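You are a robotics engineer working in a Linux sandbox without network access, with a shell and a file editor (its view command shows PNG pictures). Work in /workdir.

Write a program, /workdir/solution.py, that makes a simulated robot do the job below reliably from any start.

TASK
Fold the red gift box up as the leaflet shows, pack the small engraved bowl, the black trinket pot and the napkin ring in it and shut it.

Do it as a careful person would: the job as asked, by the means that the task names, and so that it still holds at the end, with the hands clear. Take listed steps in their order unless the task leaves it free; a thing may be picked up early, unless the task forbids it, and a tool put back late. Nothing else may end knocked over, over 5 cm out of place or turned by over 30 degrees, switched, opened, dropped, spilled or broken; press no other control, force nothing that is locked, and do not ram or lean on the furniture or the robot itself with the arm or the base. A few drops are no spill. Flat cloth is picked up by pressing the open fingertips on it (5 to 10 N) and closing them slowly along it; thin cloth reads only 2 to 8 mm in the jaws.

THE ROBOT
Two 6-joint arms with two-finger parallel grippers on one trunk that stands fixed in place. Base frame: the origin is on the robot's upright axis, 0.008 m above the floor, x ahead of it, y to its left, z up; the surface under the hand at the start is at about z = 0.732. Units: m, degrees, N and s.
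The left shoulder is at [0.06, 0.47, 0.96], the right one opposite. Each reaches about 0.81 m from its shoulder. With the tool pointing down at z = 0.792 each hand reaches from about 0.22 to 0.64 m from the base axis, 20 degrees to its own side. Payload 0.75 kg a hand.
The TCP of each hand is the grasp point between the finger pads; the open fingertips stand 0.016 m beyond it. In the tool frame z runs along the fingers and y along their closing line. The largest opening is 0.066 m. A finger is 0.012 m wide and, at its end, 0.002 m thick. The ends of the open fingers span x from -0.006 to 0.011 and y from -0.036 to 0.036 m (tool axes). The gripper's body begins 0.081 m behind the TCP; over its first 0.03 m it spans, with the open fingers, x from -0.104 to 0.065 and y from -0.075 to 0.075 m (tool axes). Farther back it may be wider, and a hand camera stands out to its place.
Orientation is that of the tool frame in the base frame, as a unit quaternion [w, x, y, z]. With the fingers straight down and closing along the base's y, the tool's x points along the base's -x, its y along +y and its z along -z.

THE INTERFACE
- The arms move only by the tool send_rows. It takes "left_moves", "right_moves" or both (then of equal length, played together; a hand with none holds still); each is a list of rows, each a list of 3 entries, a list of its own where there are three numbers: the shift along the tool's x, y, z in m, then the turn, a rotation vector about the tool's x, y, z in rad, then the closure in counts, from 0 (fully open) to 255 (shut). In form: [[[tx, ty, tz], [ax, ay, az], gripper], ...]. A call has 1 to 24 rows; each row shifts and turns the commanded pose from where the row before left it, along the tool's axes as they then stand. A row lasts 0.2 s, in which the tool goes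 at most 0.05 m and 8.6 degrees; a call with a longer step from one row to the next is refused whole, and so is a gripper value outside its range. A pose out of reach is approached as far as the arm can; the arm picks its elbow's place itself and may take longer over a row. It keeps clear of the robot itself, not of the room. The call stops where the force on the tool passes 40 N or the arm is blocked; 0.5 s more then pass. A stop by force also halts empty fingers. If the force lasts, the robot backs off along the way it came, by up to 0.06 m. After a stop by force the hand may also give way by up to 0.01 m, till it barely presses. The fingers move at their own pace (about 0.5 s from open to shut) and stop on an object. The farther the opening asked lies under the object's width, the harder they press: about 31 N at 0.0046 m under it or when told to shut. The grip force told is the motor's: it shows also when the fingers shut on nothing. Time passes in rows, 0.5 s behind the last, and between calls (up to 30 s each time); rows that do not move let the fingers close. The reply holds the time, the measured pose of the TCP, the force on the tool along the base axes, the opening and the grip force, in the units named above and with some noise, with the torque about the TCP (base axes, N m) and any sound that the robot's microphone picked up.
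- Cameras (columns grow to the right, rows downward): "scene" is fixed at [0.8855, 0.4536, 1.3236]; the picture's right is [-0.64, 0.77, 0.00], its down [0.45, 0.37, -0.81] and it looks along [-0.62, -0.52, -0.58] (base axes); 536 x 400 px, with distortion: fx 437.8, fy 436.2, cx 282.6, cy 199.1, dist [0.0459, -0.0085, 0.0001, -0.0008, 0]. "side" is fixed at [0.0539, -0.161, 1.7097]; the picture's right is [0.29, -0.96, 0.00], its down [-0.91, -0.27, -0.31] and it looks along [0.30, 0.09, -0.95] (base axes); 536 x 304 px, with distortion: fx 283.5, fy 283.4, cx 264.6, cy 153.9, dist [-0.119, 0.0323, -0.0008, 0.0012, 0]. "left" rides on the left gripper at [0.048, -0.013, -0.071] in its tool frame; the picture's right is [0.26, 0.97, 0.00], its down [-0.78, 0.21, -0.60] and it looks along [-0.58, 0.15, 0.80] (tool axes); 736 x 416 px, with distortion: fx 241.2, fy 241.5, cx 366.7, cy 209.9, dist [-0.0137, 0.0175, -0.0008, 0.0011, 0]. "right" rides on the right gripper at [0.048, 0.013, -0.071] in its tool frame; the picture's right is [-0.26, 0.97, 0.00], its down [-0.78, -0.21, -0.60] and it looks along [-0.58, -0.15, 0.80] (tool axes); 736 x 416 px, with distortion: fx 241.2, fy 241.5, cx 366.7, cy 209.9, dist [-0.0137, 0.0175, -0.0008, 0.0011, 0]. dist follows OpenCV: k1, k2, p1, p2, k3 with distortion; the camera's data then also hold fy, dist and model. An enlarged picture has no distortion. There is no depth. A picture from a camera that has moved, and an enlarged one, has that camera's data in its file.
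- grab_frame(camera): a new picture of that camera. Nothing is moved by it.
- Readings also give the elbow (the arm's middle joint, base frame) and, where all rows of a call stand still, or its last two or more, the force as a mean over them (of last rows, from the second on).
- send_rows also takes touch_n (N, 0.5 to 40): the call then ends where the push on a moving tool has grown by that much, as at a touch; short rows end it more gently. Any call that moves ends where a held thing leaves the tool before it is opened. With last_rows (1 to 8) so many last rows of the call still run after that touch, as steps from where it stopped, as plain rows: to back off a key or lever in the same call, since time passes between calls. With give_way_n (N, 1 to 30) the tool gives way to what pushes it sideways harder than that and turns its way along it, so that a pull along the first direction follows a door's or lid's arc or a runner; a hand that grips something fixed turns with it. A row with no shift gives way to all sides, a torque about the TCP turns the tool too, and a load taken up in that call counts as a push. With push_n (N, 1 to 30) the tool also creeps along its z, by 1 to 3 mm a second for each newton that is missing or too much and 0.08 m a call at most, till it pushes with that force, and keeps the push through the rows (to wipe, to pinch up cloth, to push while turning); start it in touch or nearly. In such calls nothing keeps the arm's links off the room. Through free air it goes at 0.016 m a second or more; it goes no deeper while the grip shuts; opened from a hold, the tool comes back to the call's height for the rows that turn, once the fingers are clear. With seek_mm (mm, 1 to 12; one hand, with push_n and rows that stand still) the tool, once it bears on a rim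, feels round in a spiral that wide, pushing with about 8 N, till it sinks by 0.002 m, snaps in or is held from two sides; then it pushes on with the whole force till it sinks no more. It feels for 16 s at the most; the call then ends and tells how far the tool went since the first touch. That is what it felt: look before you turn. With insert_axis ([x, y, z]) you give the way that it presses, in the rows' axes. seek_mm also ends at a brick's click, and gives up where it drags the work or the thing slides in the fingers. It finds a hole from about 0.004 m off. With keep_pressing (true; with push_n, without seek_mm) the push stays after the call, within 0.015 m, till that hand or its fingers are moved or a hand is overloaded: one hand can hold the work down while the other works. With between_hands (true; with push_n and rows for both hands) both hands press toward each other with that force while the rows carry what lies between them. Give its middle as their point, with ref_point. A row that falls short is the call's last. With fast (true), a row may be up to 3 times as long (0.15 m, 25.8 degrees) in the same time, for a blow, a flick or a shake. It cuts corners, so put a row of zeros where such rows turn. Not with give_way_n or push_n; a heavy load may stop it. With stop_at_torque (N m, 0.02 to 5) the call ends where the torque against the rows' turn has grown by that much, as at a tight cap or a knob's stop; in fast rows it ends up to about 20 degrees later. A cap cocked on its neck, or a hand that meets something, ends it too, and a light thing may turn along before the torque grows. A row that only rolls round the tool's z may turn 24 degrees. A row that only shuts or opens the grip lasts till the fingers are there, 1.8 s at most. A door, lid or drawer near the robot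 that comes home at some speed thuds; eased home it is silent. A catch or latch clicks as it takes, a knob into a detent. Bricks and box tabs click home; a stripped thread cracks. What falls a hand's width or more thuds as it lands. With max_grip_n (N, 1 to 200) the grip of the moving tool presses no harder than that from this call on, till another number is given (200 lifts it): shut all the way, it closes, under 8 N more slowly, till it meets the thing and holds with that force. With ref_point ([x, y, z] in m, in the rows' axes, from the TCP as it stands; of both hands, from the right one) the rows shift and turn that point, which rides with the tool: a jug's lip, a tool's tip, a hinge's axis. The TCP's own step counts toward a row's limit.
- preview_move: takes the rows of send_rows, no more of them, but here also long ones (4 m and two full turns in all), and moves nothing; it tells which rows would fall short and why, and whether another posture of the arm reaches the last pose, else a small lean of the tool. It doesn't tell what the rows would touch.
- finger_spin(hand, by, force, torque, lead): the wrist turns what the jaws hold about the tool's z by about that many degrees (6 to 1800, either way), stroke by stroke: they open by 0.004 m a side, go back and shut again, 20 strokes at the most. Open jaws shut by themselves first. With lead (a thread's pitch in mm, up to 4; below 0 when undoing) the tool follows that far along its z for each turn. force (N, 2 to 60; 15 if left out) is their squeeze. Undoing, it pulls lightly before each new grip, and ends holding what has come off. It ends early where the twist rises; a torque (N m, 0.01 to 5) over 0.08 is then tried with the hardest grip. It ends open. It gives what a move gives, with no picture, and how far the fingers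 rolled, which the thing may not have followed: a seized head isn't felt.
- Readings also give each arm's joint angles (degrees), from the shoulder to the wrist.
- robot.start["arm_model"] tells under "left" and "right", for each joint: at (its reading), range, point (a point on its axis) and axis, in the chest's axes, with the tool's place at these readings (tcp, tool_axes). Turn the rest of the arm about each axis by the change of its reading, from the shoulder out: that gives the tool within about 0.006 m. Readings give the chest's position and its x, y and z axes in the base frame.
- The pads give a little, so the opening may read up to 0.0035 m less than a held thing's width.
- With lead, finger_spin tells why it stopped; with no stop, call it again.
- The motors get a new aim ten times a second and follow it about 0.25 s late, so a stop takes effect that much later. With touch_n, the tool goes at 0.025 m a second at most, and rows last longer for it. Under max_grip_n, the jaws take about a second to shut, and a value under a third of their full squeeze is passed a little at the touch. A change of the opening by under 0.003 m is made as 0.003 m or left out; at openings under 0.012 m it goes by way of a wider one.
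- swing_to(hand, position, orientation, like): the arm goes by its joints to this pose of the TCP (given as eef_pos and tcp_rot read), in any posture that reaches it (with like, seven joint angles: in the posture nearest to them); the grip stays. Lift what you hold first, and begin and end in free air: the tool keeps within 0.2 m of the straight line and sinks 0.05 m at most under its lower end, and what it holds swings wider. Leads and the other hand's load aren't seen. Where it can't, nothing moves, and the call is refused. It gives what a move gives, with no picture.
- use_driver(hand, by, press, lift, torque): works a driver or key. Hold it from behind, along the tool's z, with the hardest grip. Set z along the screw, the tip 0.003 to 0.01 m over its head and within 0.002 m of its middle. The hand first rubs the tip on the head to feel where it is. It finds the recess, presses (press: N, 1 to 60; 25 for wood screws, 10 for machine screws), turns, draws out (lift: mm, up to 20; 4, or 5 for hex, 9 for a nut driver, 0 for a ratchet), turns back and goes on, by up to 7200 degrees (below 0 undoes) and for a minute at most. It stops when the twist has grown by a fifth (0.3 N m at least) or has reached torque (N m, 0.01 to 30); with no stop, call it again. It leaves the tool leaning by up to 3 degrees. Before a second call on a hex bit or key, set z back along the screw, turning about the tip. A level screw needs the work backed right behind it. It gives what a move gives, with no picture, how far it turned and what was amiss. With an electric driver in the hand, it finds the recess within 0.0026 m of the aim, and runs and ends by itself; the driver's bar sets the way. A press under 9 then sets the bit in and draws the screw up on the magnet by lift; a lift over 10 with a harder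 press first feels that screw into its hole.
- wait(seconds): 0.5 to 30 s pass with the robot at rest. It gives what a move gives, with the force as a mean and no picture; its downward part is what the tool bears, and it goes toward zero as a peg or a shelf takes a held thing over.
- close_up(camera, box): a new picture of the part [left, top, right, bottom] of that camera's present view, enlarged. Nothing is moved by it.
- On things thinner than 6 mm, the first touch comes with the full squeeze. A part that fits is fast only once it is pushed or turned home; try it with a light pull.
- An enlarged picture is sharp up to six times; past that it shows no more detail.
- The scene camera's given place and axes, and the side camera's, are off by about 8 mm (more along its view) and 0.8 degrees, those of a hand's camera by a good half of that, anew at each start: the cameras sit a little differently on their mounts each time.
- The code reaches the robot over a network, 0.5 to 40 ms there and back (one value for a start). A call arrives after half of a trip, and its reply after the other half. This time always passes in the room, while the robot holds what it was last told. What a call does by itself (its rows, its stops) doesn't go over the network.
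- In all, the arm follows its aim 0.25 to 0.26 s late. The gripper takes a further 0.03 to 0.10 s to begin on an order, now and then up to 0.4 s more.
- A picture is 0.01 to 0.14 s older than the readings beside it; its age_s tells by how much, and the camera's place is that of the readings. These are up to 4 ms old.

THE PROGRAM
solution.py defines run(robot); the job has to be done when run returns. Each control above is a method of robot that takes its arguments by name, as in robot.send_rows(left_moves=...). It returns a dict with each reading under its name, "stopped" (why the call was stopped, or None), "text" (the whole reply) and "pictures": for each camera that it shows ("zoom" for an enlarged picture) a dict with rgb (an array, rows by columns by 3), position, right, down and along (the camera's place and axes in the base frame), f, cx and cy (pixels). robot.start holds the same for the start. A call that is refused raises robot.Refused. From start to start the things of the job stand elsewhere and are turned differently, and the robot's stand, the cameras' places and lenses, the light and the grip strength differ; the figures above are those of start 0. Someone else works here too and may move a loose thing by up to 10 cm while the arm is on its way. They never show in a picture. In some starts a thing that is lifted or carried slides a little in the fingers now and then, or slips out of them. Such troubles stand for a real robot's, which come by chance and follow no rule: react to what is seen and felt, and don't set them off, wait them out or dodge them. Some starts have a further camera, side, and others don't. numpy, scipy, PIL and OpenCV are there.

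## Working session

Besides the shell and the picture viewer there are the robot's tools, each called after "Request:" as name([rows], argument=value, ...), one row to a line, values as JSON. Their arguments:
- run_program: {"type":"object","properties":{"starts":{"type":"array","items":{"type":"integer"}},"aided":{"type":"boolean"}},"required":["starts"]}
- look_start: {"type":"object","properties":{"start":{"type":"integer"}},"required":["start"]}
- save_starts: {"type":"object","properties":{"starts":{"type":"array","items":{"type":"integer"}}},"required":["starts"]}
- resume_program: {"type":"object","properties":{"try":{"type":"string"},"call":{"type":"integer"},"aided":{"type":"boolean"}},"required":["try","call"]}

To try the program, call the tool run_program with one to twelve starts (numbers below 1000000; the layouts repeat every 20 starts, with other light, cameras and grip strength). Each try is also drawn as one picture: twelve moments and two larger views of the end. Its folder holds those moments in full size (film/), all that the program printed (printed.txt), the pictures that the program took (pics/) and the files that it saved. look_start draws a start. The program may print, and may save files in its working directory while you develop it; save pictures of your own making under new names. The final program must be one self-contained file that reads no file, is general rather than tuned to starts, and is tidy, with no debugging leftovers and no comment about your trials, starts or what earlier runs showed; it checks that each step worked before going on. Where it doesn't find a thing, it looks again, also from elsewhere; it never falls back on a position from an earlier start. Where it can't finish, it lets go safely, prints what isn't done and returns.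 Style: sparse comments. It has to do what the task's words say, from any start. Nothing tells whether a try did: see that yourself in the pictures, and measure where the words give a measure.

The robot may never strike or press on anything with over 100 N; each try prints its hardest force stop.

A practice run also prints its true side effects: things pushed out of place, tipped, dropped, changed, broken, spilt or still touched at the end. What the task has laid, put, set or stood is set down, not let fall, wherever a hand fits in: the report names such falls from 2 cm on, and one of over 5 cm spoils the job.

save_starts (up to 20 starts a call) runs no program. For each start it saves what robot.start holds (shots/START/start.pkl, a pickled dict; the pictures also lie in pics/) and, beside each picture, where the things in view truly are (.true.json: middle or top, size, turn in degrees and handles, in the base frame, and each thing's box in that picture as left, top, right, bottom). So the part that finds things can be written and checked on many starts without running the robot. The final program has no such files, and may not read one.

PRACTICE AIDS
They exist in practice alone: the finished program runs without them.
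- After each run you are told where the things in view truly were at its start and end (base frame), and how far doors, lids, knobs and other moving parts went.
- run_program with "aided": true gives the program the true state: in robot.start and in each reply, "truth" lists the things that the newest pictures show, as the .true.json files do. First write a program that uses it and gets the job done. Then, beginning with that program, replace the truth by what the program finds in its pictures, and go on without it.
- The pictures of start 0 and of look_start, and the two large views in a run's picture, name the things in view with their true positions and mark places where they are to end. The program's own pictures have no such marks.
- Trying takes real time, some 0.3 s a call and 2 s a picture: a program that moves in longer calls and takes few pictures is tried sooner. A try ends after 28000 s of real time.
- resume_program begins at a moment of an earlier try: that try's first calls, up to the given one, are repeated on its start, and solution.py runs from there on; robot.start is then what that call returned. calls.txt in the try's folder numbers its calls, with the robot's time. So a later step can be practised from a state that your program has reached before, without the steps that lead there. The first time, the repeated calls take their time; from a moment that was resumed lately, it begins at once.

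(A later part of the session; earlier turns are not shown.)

```bash
cd /workdir && ls && wc -l src/*.py && cat src/a_geom.py src/b_model.py src/c_vision.py
```

```text
b
build.py
pics
runs
shots
solution.py
src
start0
tools
  102 src/a_geom.py
   86 src/b_model.py
   42 src/c_vision.py
  177 src/d_arm.py
  129 src/dev.py
   49 src/e0.py
   62 src/e1.py
   19 src/e2.py
  188 src/e_track.py
  285 src/g_hands.py
   12 src/x.py
 1151 total
import math
import re

import cv2
import numpy as np
from scipy.spatial.transform import Rotation

HANDS = ("left", "right")
X, Y, Z = np.eye(3)


def unit(v):
    v = np.asarray(v, float)
    return v / np.linalg.norm(v)


def rot(w):
    return cv2.Rodrigues(np.asarray(w, float))[0]


def rotvec(R):
    return Rotation.from_matrix(R).as_rotvec()


def turn(axis, degrees):
    return rot(np.asarray(axis, float) * math.radians(degrees))


def pose(R=None, p=(0, 0, 0)):
    T = np.eye(4)
    if R is not None:
        T[:3, :3] = R
    T[:3, 3] = p
    return T


def inv(T):
    return pose(T[:3, :3].T, -T[:3, :3].T @ T[:3, 3])


def apply(T, points):
    return np.asarray(points, float) @ T[:3, :3].T + T[:3, 3]


def twist(x):
    return pose(rot(x[3:6]), x[:3])


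def about(point, axis, degrees):
    R = turn(axis, degrees)
    return pose(R, point - R @ point)


def between(A, B, s):
    R = A[:3, :3] @ rot(s * rotvec(A[:3, :3].T @ B[:3, :3]))
    return pose(R, A[:3, 3] + s * (B[:3, 3] - A[:3, 3]))


def gap(A, B):
    """Distance (m) and angle (degrees) between two poses."""
    return (np.linalg.norm(A[:3, 3] - B[:3, 3]),
            math.degrees(np.linalg.norm(rotvec(A[:3, :3].T @ B[:3, :3]))))


class Chain:
    """Kinematics of one arm in the base frame; angles in degrees."""

    def __init__(self, model, chest):
        real = [i for i, a in enumerate(model["axis"]) if np.linalg.norm(a) > 0.5]
        self.real = real
        self.at = np.array(model["at"], float)[real]
        self.range = np.array(model["range"], float)[real]
        self.point = np.array(model["point"], float)[real] + chest
        self.axis = np.array([unit(model["axis"][i]) for i in real])
        U, _, V = np.linalg.svd(np.array(model["tool_axes"], float).T)
        self.tool = pose(U @ V, np.array(model["tcp"]) + chest)

    def links(self, q):
        T, points, axes = np.eye(4), [], []
        for p, a, d in zip(self.point, self.axis, q - self.at):
            points.append(T[:3, :3] @ p + T[:3, 3])
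            axes.append(T[:3, :3] @ a)
            T = T @ about(p, a, d)
        return T @ self.tool, np.array(points), np.array(axes)

    def fk(self, q):
        return self.links(q)[0]

    def jacobian(self, q):
        T, points, axes = self.links(q)
        return T, np.vstack([np.cross(axes, T[:3, 3] - points).T, axes.T])

    def ik(self, goal, q):
        q = np.array(q, float)
        for _ in range(40):
            T, J = self.jacobian(q)
            e = np.r_[goal[:3, 3] - T[:3, 3], rotvec(goal[:3, :3] @ T[:3, :3].T)]
            if np.abs(e).max() < 2e-5:
                return q, True
            step = np.degrees(np.linalg.solve(J.T @ J + 1e-5 * np.eye(6), J.T @ e))
            q = np.clip(q + step * min(1.0, 20 / np.abs(step).max()), *self.range.T)
        return q, False
from a_geom import *  # BUILD-DROP


# The blank in its own frame: x toward the far side wall, y toward the lid, z up, origin mid-floor.
CARD = 0.0032
HALF_X, HALF_Y, WALL = 0.0965, 0.0865, 0.0532


def mirrored(half):
    return half + [(-x, y) for x, y in reversed(half)]


def blank_panels():
    """name: (parent, hinge point, hinge axis, outline); outlines in mm."""
    panels = {
        "floor": (None, (0, 0), X, mirrored([(96.5, -86.5), (96.5, 86.5)])),
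        "front": ("floor", (0, -86.5), -X, mirrored([(96.5, -86.5), (98, -93), (98, -139.7)])),
        "top": ("front", (0, -139.7), -X, mirrored([(93.4, -139.7), (93.2, -146.3)])),
        "inner": ("top", (0, -146.3), -X, mirrored(
            [(93.2, -146.3), (90.3, -195.8), (70.7, -195.8), (68.2, -198.7), (37.9, -198.7), (35, -195.8)])),
        "back": ("floor", (0, 86.5), X, mirrored([(97, 86.5), (97, 139.7)])),
        "lid": ("back", (0, 139.7), X, mirrored(
            [(93.7, 139.7), (93.7, 145.3), (92, 145.3), (92, 296), (93.7, 296), (93.7, 303.2)])),
        "tuck": ("lid", (0, 303.2), X, mirrored([(88, 303.2), (76.3, 347.6)])),
    }
    for tag, s in (("far", 1), ("near", -1)):
        def flip(points, t=1):
            return [(s * x, t * y) for x, y in points]
        ear = [(100, 83.2), (100, 142.2), (137.3, 142.2), (147.6, 122.4), (147.6, 83.2)]
        wing = [(92, 145.3), (101.6, 146.7), (110.2, 152.2), (120, 162.8), (129, 176.4), (138, 194.5),
                (138, 277.7), (93.7, 296), (92, 296)]
        side = [(96.5, -83.2), (149.7, -83.2), (149.7, 83.2), (96.5, 83.2)]
        panels[tag + "_side"] = ("floor", (s * 96.5, 0), -s * Y, flip(side))
        panels[tag + "_front_ear"] = (tag + "_side", (0, -83.2), -X, flip(ear, -1))
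        panels[tag + "_back_ear"] = (tag + "_side", (0, 83.2), X, flip(ear))
        panels[tag + "_wing"] = ("lid", (s * 92, 0), -s * Y, flip(wing))
    return {k: (parent, np.array([*hinge, 0.0]) / 1000, axis, np.array(outline, float) / 1000)
            for k, (parent, hinge, axis, outline) in panels.items()}


PANELS = blank_panels()
NAMES = list(PANELS)
FOLDS = NAMES[1:]
SLOTS = [np.array([(s * 35, -82.5), (s * 71.6, -82.5), (s * 71.6, -77.5), (s * 35, -77.5)]) / 1000 for s in (1, -1)]


def inside(polygon, points):
    x, y = points[:, :1], points[:, 1:2]
    (x0, y0), (x1, y1) = polygon.T, np.roll(polygon, -1, 0).T
    crosses = ((y0 > y) != (y1 > y)) & (x < x0 + (y - y0) * (x1 - x0) / (y1 - y0 + 1e-12))
    return crosses.sum(1) % 2 == 1


def cut_samples(step=0.004):
    """Points along the cut edges of the flat blank: panel number, point, outward normal."""
    owner, points, normals = [], [], []
    rings = [(i, PANELS[k][3], 1) for i, k in enumerate(NAMES)] + [(0, s, -1) for s in SLOTS]
    for i, ring, sense in rings:
        for a, b in zip(ring, np.roll(ring, -1, 0)):
            count = int(np.linalg.norm(b - a) / step)
            if count < 2:
                continue
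            p = a + (b - a) * ((np.arange(count) + 0.5) / count)[:, None]
            n = unit([b[1] - a[1], a[0] - b[0]])
            if inside(ring, p[:1] + 1e-4 * n)[0] == (sense > 0):
                n = -n
            joined = np.zeros(count, bool)
            for j, k in enumerate(NAMES):
                if j != i:
                    joined |= inside(PANELS[k][3], p + 5e-4 * n)
            for q in p[~joined]:
                owner.append(i)
                points.append([*q, 0.0])
                normals.append([*n, 0.0])
    return np.array(owner), np.array(points), np.array(normals)


CUT_OWNER, CUT_POINT, CUT_NORMAL = cut_samples()


def panel_poses(frame, angles):
    poses = {"floor": frame}
    for k in FOLDS:
        parent, hinge, axis, _ = PANELS[k]
        poses[k] = poses[parent] @ about(hinge, axis, angles.get(k, 0.0))
    return poses
from b_model import *  # BUILD-DROP


class View:
    """One picture with its lens and the camera pose that was read with it."""

    def __init__(self, picture):
        self.rgb = picture["rgb"]
        self.height, self.width = self.rgb.shape[:2]
        self.f = np.array([picture["f"], picture.get("fy", picture["f"])])
        self.centre = np.array([picture["cx"], picture["cy"]])
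        self.dist = np.array(picture.get("dist", np.zeros(5)), float)
        U, _, V = np.linalg.svd(np.array([picture["right"], picture["down"], picture["along"]]).T)
        self.read = pose(U @ V, picture["position"])
        self.smooth = cv2.GaussianBlur(self.rgb.astype(np.float32), (0, 0), 0.8)
        r, g, b = np.moveaxis(self.smooth, 2, 0)
        self.redness = r - np.maximum(g, b)

    def pixels(self, points):
        """Pixels of points given in the camera's frame."""
        p = points[:, :2] / np.maximum(points[:, 2:], 1e-3)
        x, y = p.T
        r2 = np.minimum(x * x + y * y, 4.0)
        k1, k2, p1, p2, k3 = self.dist
        radial = 1 + r2 * (k1 + r2 * (k2 + r2 * k3))
        bent = np.c_[x * radial + 2 * p1 * x * y + p2 * (r2 + 2 * x * x),
                     y * radial + p1 * (r2 + 2 * y * y) + 2 * p2 * x * y]
        return bent * self.f + self.centre

    def rays(self, pixels):
        K = np.array([[self.f[0], 0, self.centre[0]], [0, self.f[1], self.centre[1]], [0, 0, 1]])
        p = cv2.undistortPoints(np.asarray(pixels, np.float64).reshape(-1, 1, 2), K, self.dist)[:, 0]
        return np.c_[p, np.ones(len(p))]

    def within(self, pixels, margin=2):
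        x, y = pixels[..., 0], pixels[..., 1]
        return (x > margin) & (y > margin) & (x < self.width - 1 - margin) & (y < self.height - 1 - margin)


def sample(image, pixels):
    pixels = pixels.astype(np.float32)
    return cv2.remap(image, pixels[..., 0], pixels[..., 1], cv2.INTER_LINEAR, borderMode=cv2.BORDER_REPLICATE)
```

```bash
cd /workdir && cat src/d_arm.py src/e_track.py
```

```text
from c_vision import *  # BUILD-DROP


TIP = np.array([0.0025, 0.0, 0.016])
OPEN = 0.066
WRIST, REACH = 0.2, 0.56
# Per joint: stiffness (N m per degree), friction's play (degrees), and play and sag per N m of weight borne.
STIFFNESS = np.array([3.0, 4.2, 3.5, 0.6, 0.8, 0.5])
PLAY = np.array([0.165, 0.46, 0.39, 0.17, 0.21, 0.22])
LOADED_PLAY = np.array([0, 0.1, 0, 0, 0, 0])
SAG = np.array([0, 0.21, 0.08, 0.5, 0.3, 0])


class Failed(Exception):
    pass


def tool(tip, along, jaw, offset=0.0):
    """Tool pose with the fingers along `along`, closing along `jaw`, and the tip point `offset` up the jaw at `tip`."""
    z = unit(along)
    y = unit(jaw - z * (np.asarray(jaw) @ z))
    R = np.c_[np.cross(y, z), y, z]
    return pose(R, np.asarray(tip) - R @ (TIP + offset * Y))


def read_pose(reply, hand):
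    w, x, y, z = reply[hand + "_tcp_rot"]
    return pose(Rotation.from_quat([x, y, z, w]).as_matrix(), reply[hand + "_eef_pos"])


class Arm:
    """One arm: the motors' readings, their calibration and the pose last commanded."""

    def __init__(self, start, hand):
        self.hand = hand
        self.chain = Chain(start["arm_model"][hand], np.array(start["chest position"]))
        self.shoulder = self.chain.point[1]
        self.offsets = np.zeros(6)
        self.nominal_mount = inv(self.chain.tool) @ View(start["pictures"][hand]).read
        self.mount = self.nominal_mount.copy()
        self.update(start)
        self.command = read_pose(start, hand)
        self.aim = self.q.copy()
        self.lead = np.zeros(6)
        self.opening = OPEN
        self.press = np.zeros(3)
        self.weight = np.zeros(3)

    def update(self, reply):
        joints = np.array(reply[self.hand + "_joint angles"], float)[self.chain.real]
        self.q = self.chain.ik(read_pose(reply, self.hand), joints)[0]
        self.width = reply[self.hand + "_width"]
        self.force = np.array(reply[self.hand + "_force"])

    @property
    def pose(self):
        return self.chain.fk(self.q + self.offsets)

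    @property
    def goal(self):
        return self.chain.fk(self.aim + self.offsets)

    def joints(self, T, seed=None):
        q, ok = self.chain.ik(T, (self.aim if seed is None else seed) + self.offsets)
        return q - self.offsets, ok and q[2] > 17

    def loads(self, q):
        """Joint torques from the arm's weight, and per newton pushed at the fingertip."""
        T, points, axes = self.chain.links(q)
        elbow, wrist = points[2], points[4]
        masses = [(1, 0.8, 0.7 * elbow + 0.3 * points[1]), (2, 0.32, 0.65 * elbow + 0.35 * wrist),
                  (3, 0.41, 0.15 * elbow + 0.85 * wrist), (4, 0.12, wrist + 0.045 * T[:3, 2]),
                  (5, 0.6, apply(T, [-0.012, 0, -0.1]))]
        weight = sum(9.81 * mass * (np.cross(Z, place - points) * axes).sum(1) * (np.arange(6) <= link)
                     for link, mass, place in masses)
        return weight, np.cross(axes, apply(T, TIP) - points)

    def lead_to(self, T, force):
        """The command that brings the tool to T, each joint led through its friction, and presses with `force`."""
        q, ok = self.joints(T)
        if not ok:
            raise Failed(f"the {self.hand} arm can't reach {np.round(T[:3, 3], 3)}")
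        self.lead = np.clip(self.lead + (q - self.aim) / 0.08, -1, 1)
        self.aim = q
        weight, levers = self.loads(q)
        return self.chain.fk(q + self.lead * (PLAY + LOADED_PLAY * np.abs(weight)) - SAG * weight
                             + levers @ force / STIFFNESS)

    @property
    def felt(self):
        """The force that the fingertip exerts, from how far the joints trail their command."""
        weight, levers = self.loads(self.q)
        trail = self.chain.ik(self.command, self.q)[0] - self.q + SAG * weight
        play = PLAY + LOADED_PLAY * np.abs(weight)
        return np.linalg.lstsq(levers / (STIFFNESS * play)[:, None], trail / play, rcond=None)[0]


class Step:
    """A waypoint of one hand; what is left out stays as it was."""

    def __init__(self, T=None, opening=None, force=None, speed=0.025):
        self.T, self.opening, self.force, self.speed = T, opening, force, speed


class Mover:
    def __init__(self, robot):
        self.robot = robot
        self.arms = {hand: Arm(robot.start, hand) for hand in HANDS}
        self.left, self.right = self.arms.values()

    def took(self, reply):
        self.reply = reply
        for arm in self.arms.values():
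            arm.update(reply)
        return reply

    def swing(self, arm, T):
        q, _ = arm.joints(T, arm.q)
        command = arm.chain.fk(q)
        x, y, z, w = Rotation.from_matrix(command[:3, :3]).as_quat()
        like = np.zeros(7)
        like[arm.chain.real] = q
        self.took(self.robot.swing_to(hand=arm.hand, position=command[:3, 3].tolist(), orientation=[w, x, y, z],
                                      like=like.tolist()))
        arm.command, arm.aim, arm.lead, arm.press = command, arm.q.copy(), np.zeros(6), np.zeros(3)

    def play(self, plans, sliding=False, **options):
        """Run the hands through their lists of steps, side by side; `sliding` lets card pass between the fingers."""
        track = []
        for i in range(max(map(len, plans.values()))):
            legs = {}
            for arm, steps in plans.items():
                step = steps[i] if i < len(steps) else Step()
                start = arm.goal
                legs[arm] = (start, start if step.T is None else step.T, arm.opening,
                             arm.opening if step.opening is None else step.opening, arm.press,
                             arm.press if step.force is None else np.asarray(step.force, float), step.speed)
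            count = max(max(1, math.ceil(gap(a, b)[0] / speed), math.ceil(gap(a, b)[1] / min(7, 500 * speed)))
                        for a, b, *_, speed in legs.values())
            for s in np.arange(1, count + 1) / count:
                track.append({})
                for arm, (a, b, open0, open1, press0, press1, _) in legs.items():
                    arm.opening, arm.press = open0 + s * (open1 - open0), press0 + s * (press1 - press0)
                    track[-1][arm] = arm.lead_to(between(a, b, s), arm.press), arm.opening
        while track:
            track = self.send(track, options)
            stop = self.reply["stopped"]
            if stop and not (sliding and "left the tool" in stop) or "out of reach" in self.reply["text"]:
                raise Failed(stop or "a pose was out of reach")

    def send(self, track, options):
        """Send as much of a track of commands as one call takes, and return the part that didn't run."""
        rows, done, counts = {arm: [] for arm in track[0]}, 0, []
        while done < len(track) and len(counts) < 24:
            counts.append(done)
            ways = [gap(arm.command, T) for arm, (T, _) in track[done].items()]
            parts = max(math.ceil(max(distance / 0.049, angle / 8.4, 1e-9)) for distance, angle in ways)
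            for arm, (T, opening) in track[done].items():
                there = between(arm.command, T, 1 / parts)
                row, arm.command = inv(arm.command) @ there, there
                rows[arm].append([row[:3, 3].tolist(), rotvec(row[:3, :3]).tolist(), round(255 * (1 - opening / OPEN))])
            done += parts == 1
        reply = self.took(self.robot.send_rows(**{arm.hand + "_moves": r for arm, r in rows.items()}, **options))
        if reply["stopped"]:
            for arm in rows:
                arm.command = read_pose(reply, arm.hand)
            row = re.search(r"row (\d+)", reply["stopped"])
            done = counts[int(row[1]) - 1] + 1 if row else done
        return track[done:]

    def go(self, arm, *steps, **options):
        self.play({arm: [s if isinstance(s, Step) else Step(s) for s in steps]}, **options)

    def shot(self, camera, box=None):
        reply = self.robot.close_up(camera=camera, box=box) if box else self.robot.grab_frame(camera=camera)
        self.last_picture = reply
        return Shot(next(iter(reply["pictures"].values())), camera, self.arms.get(camera))
from d_arm import *  # BUILD-DROP


ANCESTRY = np.zeros((len(NAMES), len(FOLDS)))
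for _i, _k in enumerate(NAMES):
    while _k != "floor":
        ANCESTRY[_i, FOLDS.index(_k)] = 1
        _k = PANELS[_k][0]


def first_hit(poses, origin, points):
    """For the ray to each point, where it first meets the card (1 at the point itself, inf if nowhere)."""
    nearest = np.full(len(points), np.inf)
    for k, T in poses.items():
        o, d = apply(inv(T), origin), (points - origin) @ T[:3, :3]
        s = (math.copysign(CARD / 2, o[2]) - o[2]) / (d[:, 2] + 1e-12)
        flat = o[:2] + s[:, None] * d[:, :2]
        hit = (s > 0) & inside(PANELS[k][3], flat)
        if k == "floor":
            hit &= ~(inside(SLOTS[0], flat) | inside(SLOTS[1], flat))
        nearest[hit] = np.minimum(nearest[hit], s[hit])
    return nearest


class Shot:
    def __init__(self, picture, camera, arm=None):
        self.view, self.camera, self.arm = View(picture), camera, arm
        if arm:
            self.q = arm.chain.ik(self.view.read @ inv(arm.nominal_mount), arm.q)[0]
        view = self.view
        dull = (view.redness < 0.35 * view.smooth[..., 0]) & (view.smooth.max(2) < 90) | (view.smooth.max(2) < 60)
        dark = cv2.morphologyEx(dull.astype(np.uint8), cv2.MORPH_OPEN, np.ones((9, 9), np.uint8))
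        self.hidden = cv2.dilate(dark, np.ones((5, 5), np.uint8)).astype(np.float32)


def find_edges(shot, cam, poses, reach):
    """Match the visible cut edges with red borders in the picture, up to `reach` pixels off."""
    view, eye = shot.view, cam[:3, 3]
    T = np.array([poses[k] for k in NAMES])[CUT_OWNER]
    mid = np.einsum("nij,nj->ni", T[:, :3, :3], CUT_POINT) + T[:, :3, 3]
    out = np.einsum("nij,nj->ni", T[:, :3, :3], CUT_NORMAL)
    facing = ((eye - mid) * T[:, :3, 2]).sum(1) / np.linalg.norm(eye - mid, axis=1)
    local = CUT_POINT + np.outer(np.sign(facing) * CARD / 2, Z)
    P = mid + T[:, :3, 2] * local[:, 2:]
    to_cam = inv(cam)
    seen = apply(to_cam, P)
    px = view.pixels(seen)
    ok = view.within(px) & (seen[:, 2] > 0.03) & (np.abs(facing) > 0.1)
    owner, local, P, out, px, T, depth = (a[ok] for a in (CUT_OWNER, local, P, out, px, T, seen[:, 2]))
    if len(P) == 0:
        return owner, local, px, px, 0
    tangent = view.pixels(apply(to_cam, P + 1e-4 * np.cross(T[:, :3, 2], out))) - px
    n = np.c_[tangent[:, 1], -tangent[:, 0]] / (np.linalg.norm(tangent, axis=1)[:, None] + 1e-12)
    outward = ((view.pixels(apply(to_cam, P + 1e-4 * out)) - px) * n).sum(1) / 1e-4
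    n *= np.sign(outward)[:, None]
    per_pixel = out / np.maximum(np.abs(outward), 1.0)[:, None]
    ok = first_hit(poses, eye, P - 0.5 * per_pixel) > 1 - 0.002 / depth
    clear = np.isinf(first_hit(poses, eye, P + max(2.0, 0.5 * reach) * per_pixel))
    ray = (eye - P) / np.linalg.norm(eye - P, axis=1)[:, None]
    rim = CARD * (ray * out).sum(1) * view.f[0] / depth > 1.5
    ok &= clear | (rim & (reach <= 6))
    ok &= sample(shot.hidden, px[None])[0] < 0.5
    owner, local, px, n = owner[ok], local[ok], px[ok], n[ok]
    if len(px) == 0:
        return owner, local, px, n, 0
    s = np.arange(-reach - 1, reach + 1.01, 0.5)
    line = px[:, None] + n[:, None] * s[None, :, None]
    profile = sample(view.redness, line)
    drop = profile[:, :-4] - profile[:, 4:]
    drop[(sample(shot.hidden, line)[:, 2:-2] > 0.1) | ~view.within(line)[:, 2:-2]] = 0
    best = np.argmax(drop * (1 - 0.3 * (s[2:-2] / reach) ** 2), 1)
    i, k = np.arange(len(best)), np.clip(best, 1, drop.shape[1] - 2)
    a, b, c = drop[i, k - 1], drop[i, k], drop[i, k + 1]
    found = (b > 14) & (k == best) & (np.minimum(a, c) > 0)
    shift = s[2:-2][k] + 0.5 * np.clip(0.5 * (a - c) / (a - 2 * b + c - 1e-6), -1, 1)
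    return owner[found], local[found], (px + n * shift[:, None])[found], n[found], len(px)


def edge_residuals(view, cam, poses, match):
    """Pixel distances of the matches, their points, and the gradient with respect to each point."""
    owner, local, target, n = match[:4]
    T = np.array([poses[k] for k in NAMES])[owner]
    P = np.einsum("nij,nj->ni", T[:, :3, :3], local) + T[:, :3, 3]
    to_cam = inv(cam)
    r = ((view.pixels(apply(to_cam, P)) - target) * n).sum(1)
    g = np.array([((view.pixels(apply(to_cam, P + 1e-5 * e)) - target) * n).sum(1) - r for e in np.eye(3)]).T / 1e-5
    return r, P, g


def by_motion(P, g, T):
    """Change of the residuals as their points move by a twist in the frame T."""
    return np.c_[g @ T[:3, :3], np.cross(P - T[:3, 3], g) @ T[:3, :3]]


def by_turns(P, g, points, axes):
    return np.einsum("nji,ni->nj", np.cross(axes[None], P[:, None] - points[None]), g) * math.pi / 180


def robust(r, floor=0.5):
    scale = max(floor, 1.5 * np.median(np.abs(r)))
    return 1 / (scale * (1 + (r / (1.5 * scale)) ** 2)) ** 2


def fit_fingers(view, arm):
    """The camera's place on the hand, from the outline of the open fingers: a twist and its information matrix."""
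    lines = [((7.5, 1.85, 16), (0.2, 0.445, -1), (1, 0.5, 0.4), 3, 30), ((7.5, 0, 16), (-1, 0, 0), (0, -1, 1), 2, 8),
             ((-2.5, 0, 16), (-0.34, 0.1, -1), (-1, -1, 0.2), 3, 30)]
    rows = np.array([[(np.array(p) + t * np.array(d)) / 1000 + arm.width / 2 * Y, d, out]
                     for p, d, out, a, b in lines for t in np.linspace(a, b, 10)])
    P, along, out = np.moveaxis(np.vstack([rows, rows * [1, -1, 1]]), 1, 0)
    x, prior = np.zeros(6), np.eye(6) / 0.005 ** 2
    for reach in (35, 25, 15, 8, 4, 3):
        cam = arm.nominal_mount @ twist(x)
        px, ahead, beside, *moved = (view.pixels(apply(inv(cam), P + 1e-5 * d)) for d in (0, along, out, X, Y, Z))
        n = (ahead - px)[:, ::-1] * [1, -1]
        n *= (np.sign(((beside - px) * n).sum(1)) / np.linalg.norm(n, axis=1))[:, None]
        s = np.arange(-reach - 1, reach + 1.01, 0.25)
        profile = sample(view.smooth[..., 0], px[:, None] + n[:, None] * s[None, :, None])
        rise = profile[:, 8:] - profile[:, :-8]
        best = (rise / (profile[:, :-8] + 20) if reach > 6 else rise).argmax(1)
        ok = rise[np.arange(len(best)), best] > 12
        r = -s[4:-4][best][ok]
        J = -by_motion(P, np.array([((m - px) * n).sum(1) for m in moved]).T / 1e-5, cam)[ok]
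        step = np.zeros(6)
        for _ in range(8):
            w = robust(r + J @ step, 0.3)
            H = J.T @ (J * w[:, None]) + prior
            step = -np.linalg.solve(H, J.T @ (w * r) + prior @ x)
        x += step
    return x, np.linalg.inv(np.linalg.inv(H) * 4 + np.diag([2e-4] * 3 + [5e-4] * 3) ** 2)


def calibrate(shots, arms, frame, fixed, reaches=(40, 30, 20, 12, 8, 5, 3, 3, 2)):
    """Fit the flat blank's place, the joints' offsets and the cameras' mounts to all the shots at once."""
    spread = [0.05, 0.05, 0.03, 1e-4, 1e-4, 0.3]
    first = {}
    for name in [*HANDS, *fixed]:
        first[name] = len(spread)
        spread += [0.02] * 6 + [0.7, 0.6, 0.7, 2.5, 2.0, 2.0] if name in HANDS else [0.01] * 3 + [0.012] * 3
    spread = np.array(spread)
    x = np.zeros(len(spread))
    for hand, arm in arms.items():
        mount = inv(arm.nominal_mount) @ arm.mount
        x[first[hand]:first[hand] + 12] = np.r_[mount[:3, 3], rotvec(mount[:3, :3]), arm.offsets]
    for name, T in fixed.items():
        x[first[name]:first[name] + 6] = np.r_[T[:3, 3], rotvec(T[:3, :3])]
    slack = np.diag(1 / np.array([3e-4] * 3 + [1e-3] * 3) ** 2)

    def camera(shot):
        i = first[shot.camera]
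        if not shot.arm:
            return shot.view.read @ twist(x[i:i + 6]), None, None
        T, points, axes = shot.arm.chain.links(shot.q + x[i + 6:i + 12])
        return T @ shot.arm.nominal_mount @ twist(x[i:i + 6]), points, axes

    for reach in reaches:
        poses = panel_poses(frame @ twist(x[:6]), {})
        matches = [find_edges(shot, camera(shot)[0], poses, reach) for shot in shots]
        for _ in range(3):
            poses = panel_poses(frame @ twist(x[:6]), {})
            H, b, errors = np.diag(1 / spread ** 2), x / spread ** 2, []
            for hand, arm in arms.items():
                own, (mount, sure) = slice(first[hand], first[hand] + 6), arm.seen_mount
                H[own, own] += sure
                b[own] += sure @ (x[own] - mount)
            for shot, match in zip(shots, matches):
                if len(match[0]) < 20:
                    errors.append(np.inf)
                    continue
                cam, points, axes = camera(shot)
                r, P, g = edge_residuals(shot.view, cam, poses, match)
                i, J = first[shot.camera], np.zeros((len(r), len(x)))
                J[:, :6] = by_motion(P, g, poses["floor"])
                J[:, i:i + 6] = own = -by_motion(P, g, cam)
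                if shot.arm:
                    J[:, i + 6:i + 12] = -by_turns(P, g, points, axes)
                w = robust(r) / 3
                link = J.T @ (own * w[:, None]) @ np.linalg.inv(own.T @ (own * w[:, None]) + slack)
                H += J.T @ (J * w[:, None]) - link @ own.T @ (J * w[:, None])
                b += J.T @ (w * r) - link @ own.T @ (w * r)
                errors.append(np.median(np.abs(r)))
            x -= np.linalg.solve(H, b)
    for hand, arm in arms.items():
        i = first[hand]
        arm.mount, arm.offsets = arm.nominal_mount @ twist(x[i:i + 6]), x[i + 6:i + 12].copy()
    for name in fixed:
        fixed[name] = twist(x[first[name]:first[name] + 6])
    return frame @ twist(x[:6]), np.array(errors)
```

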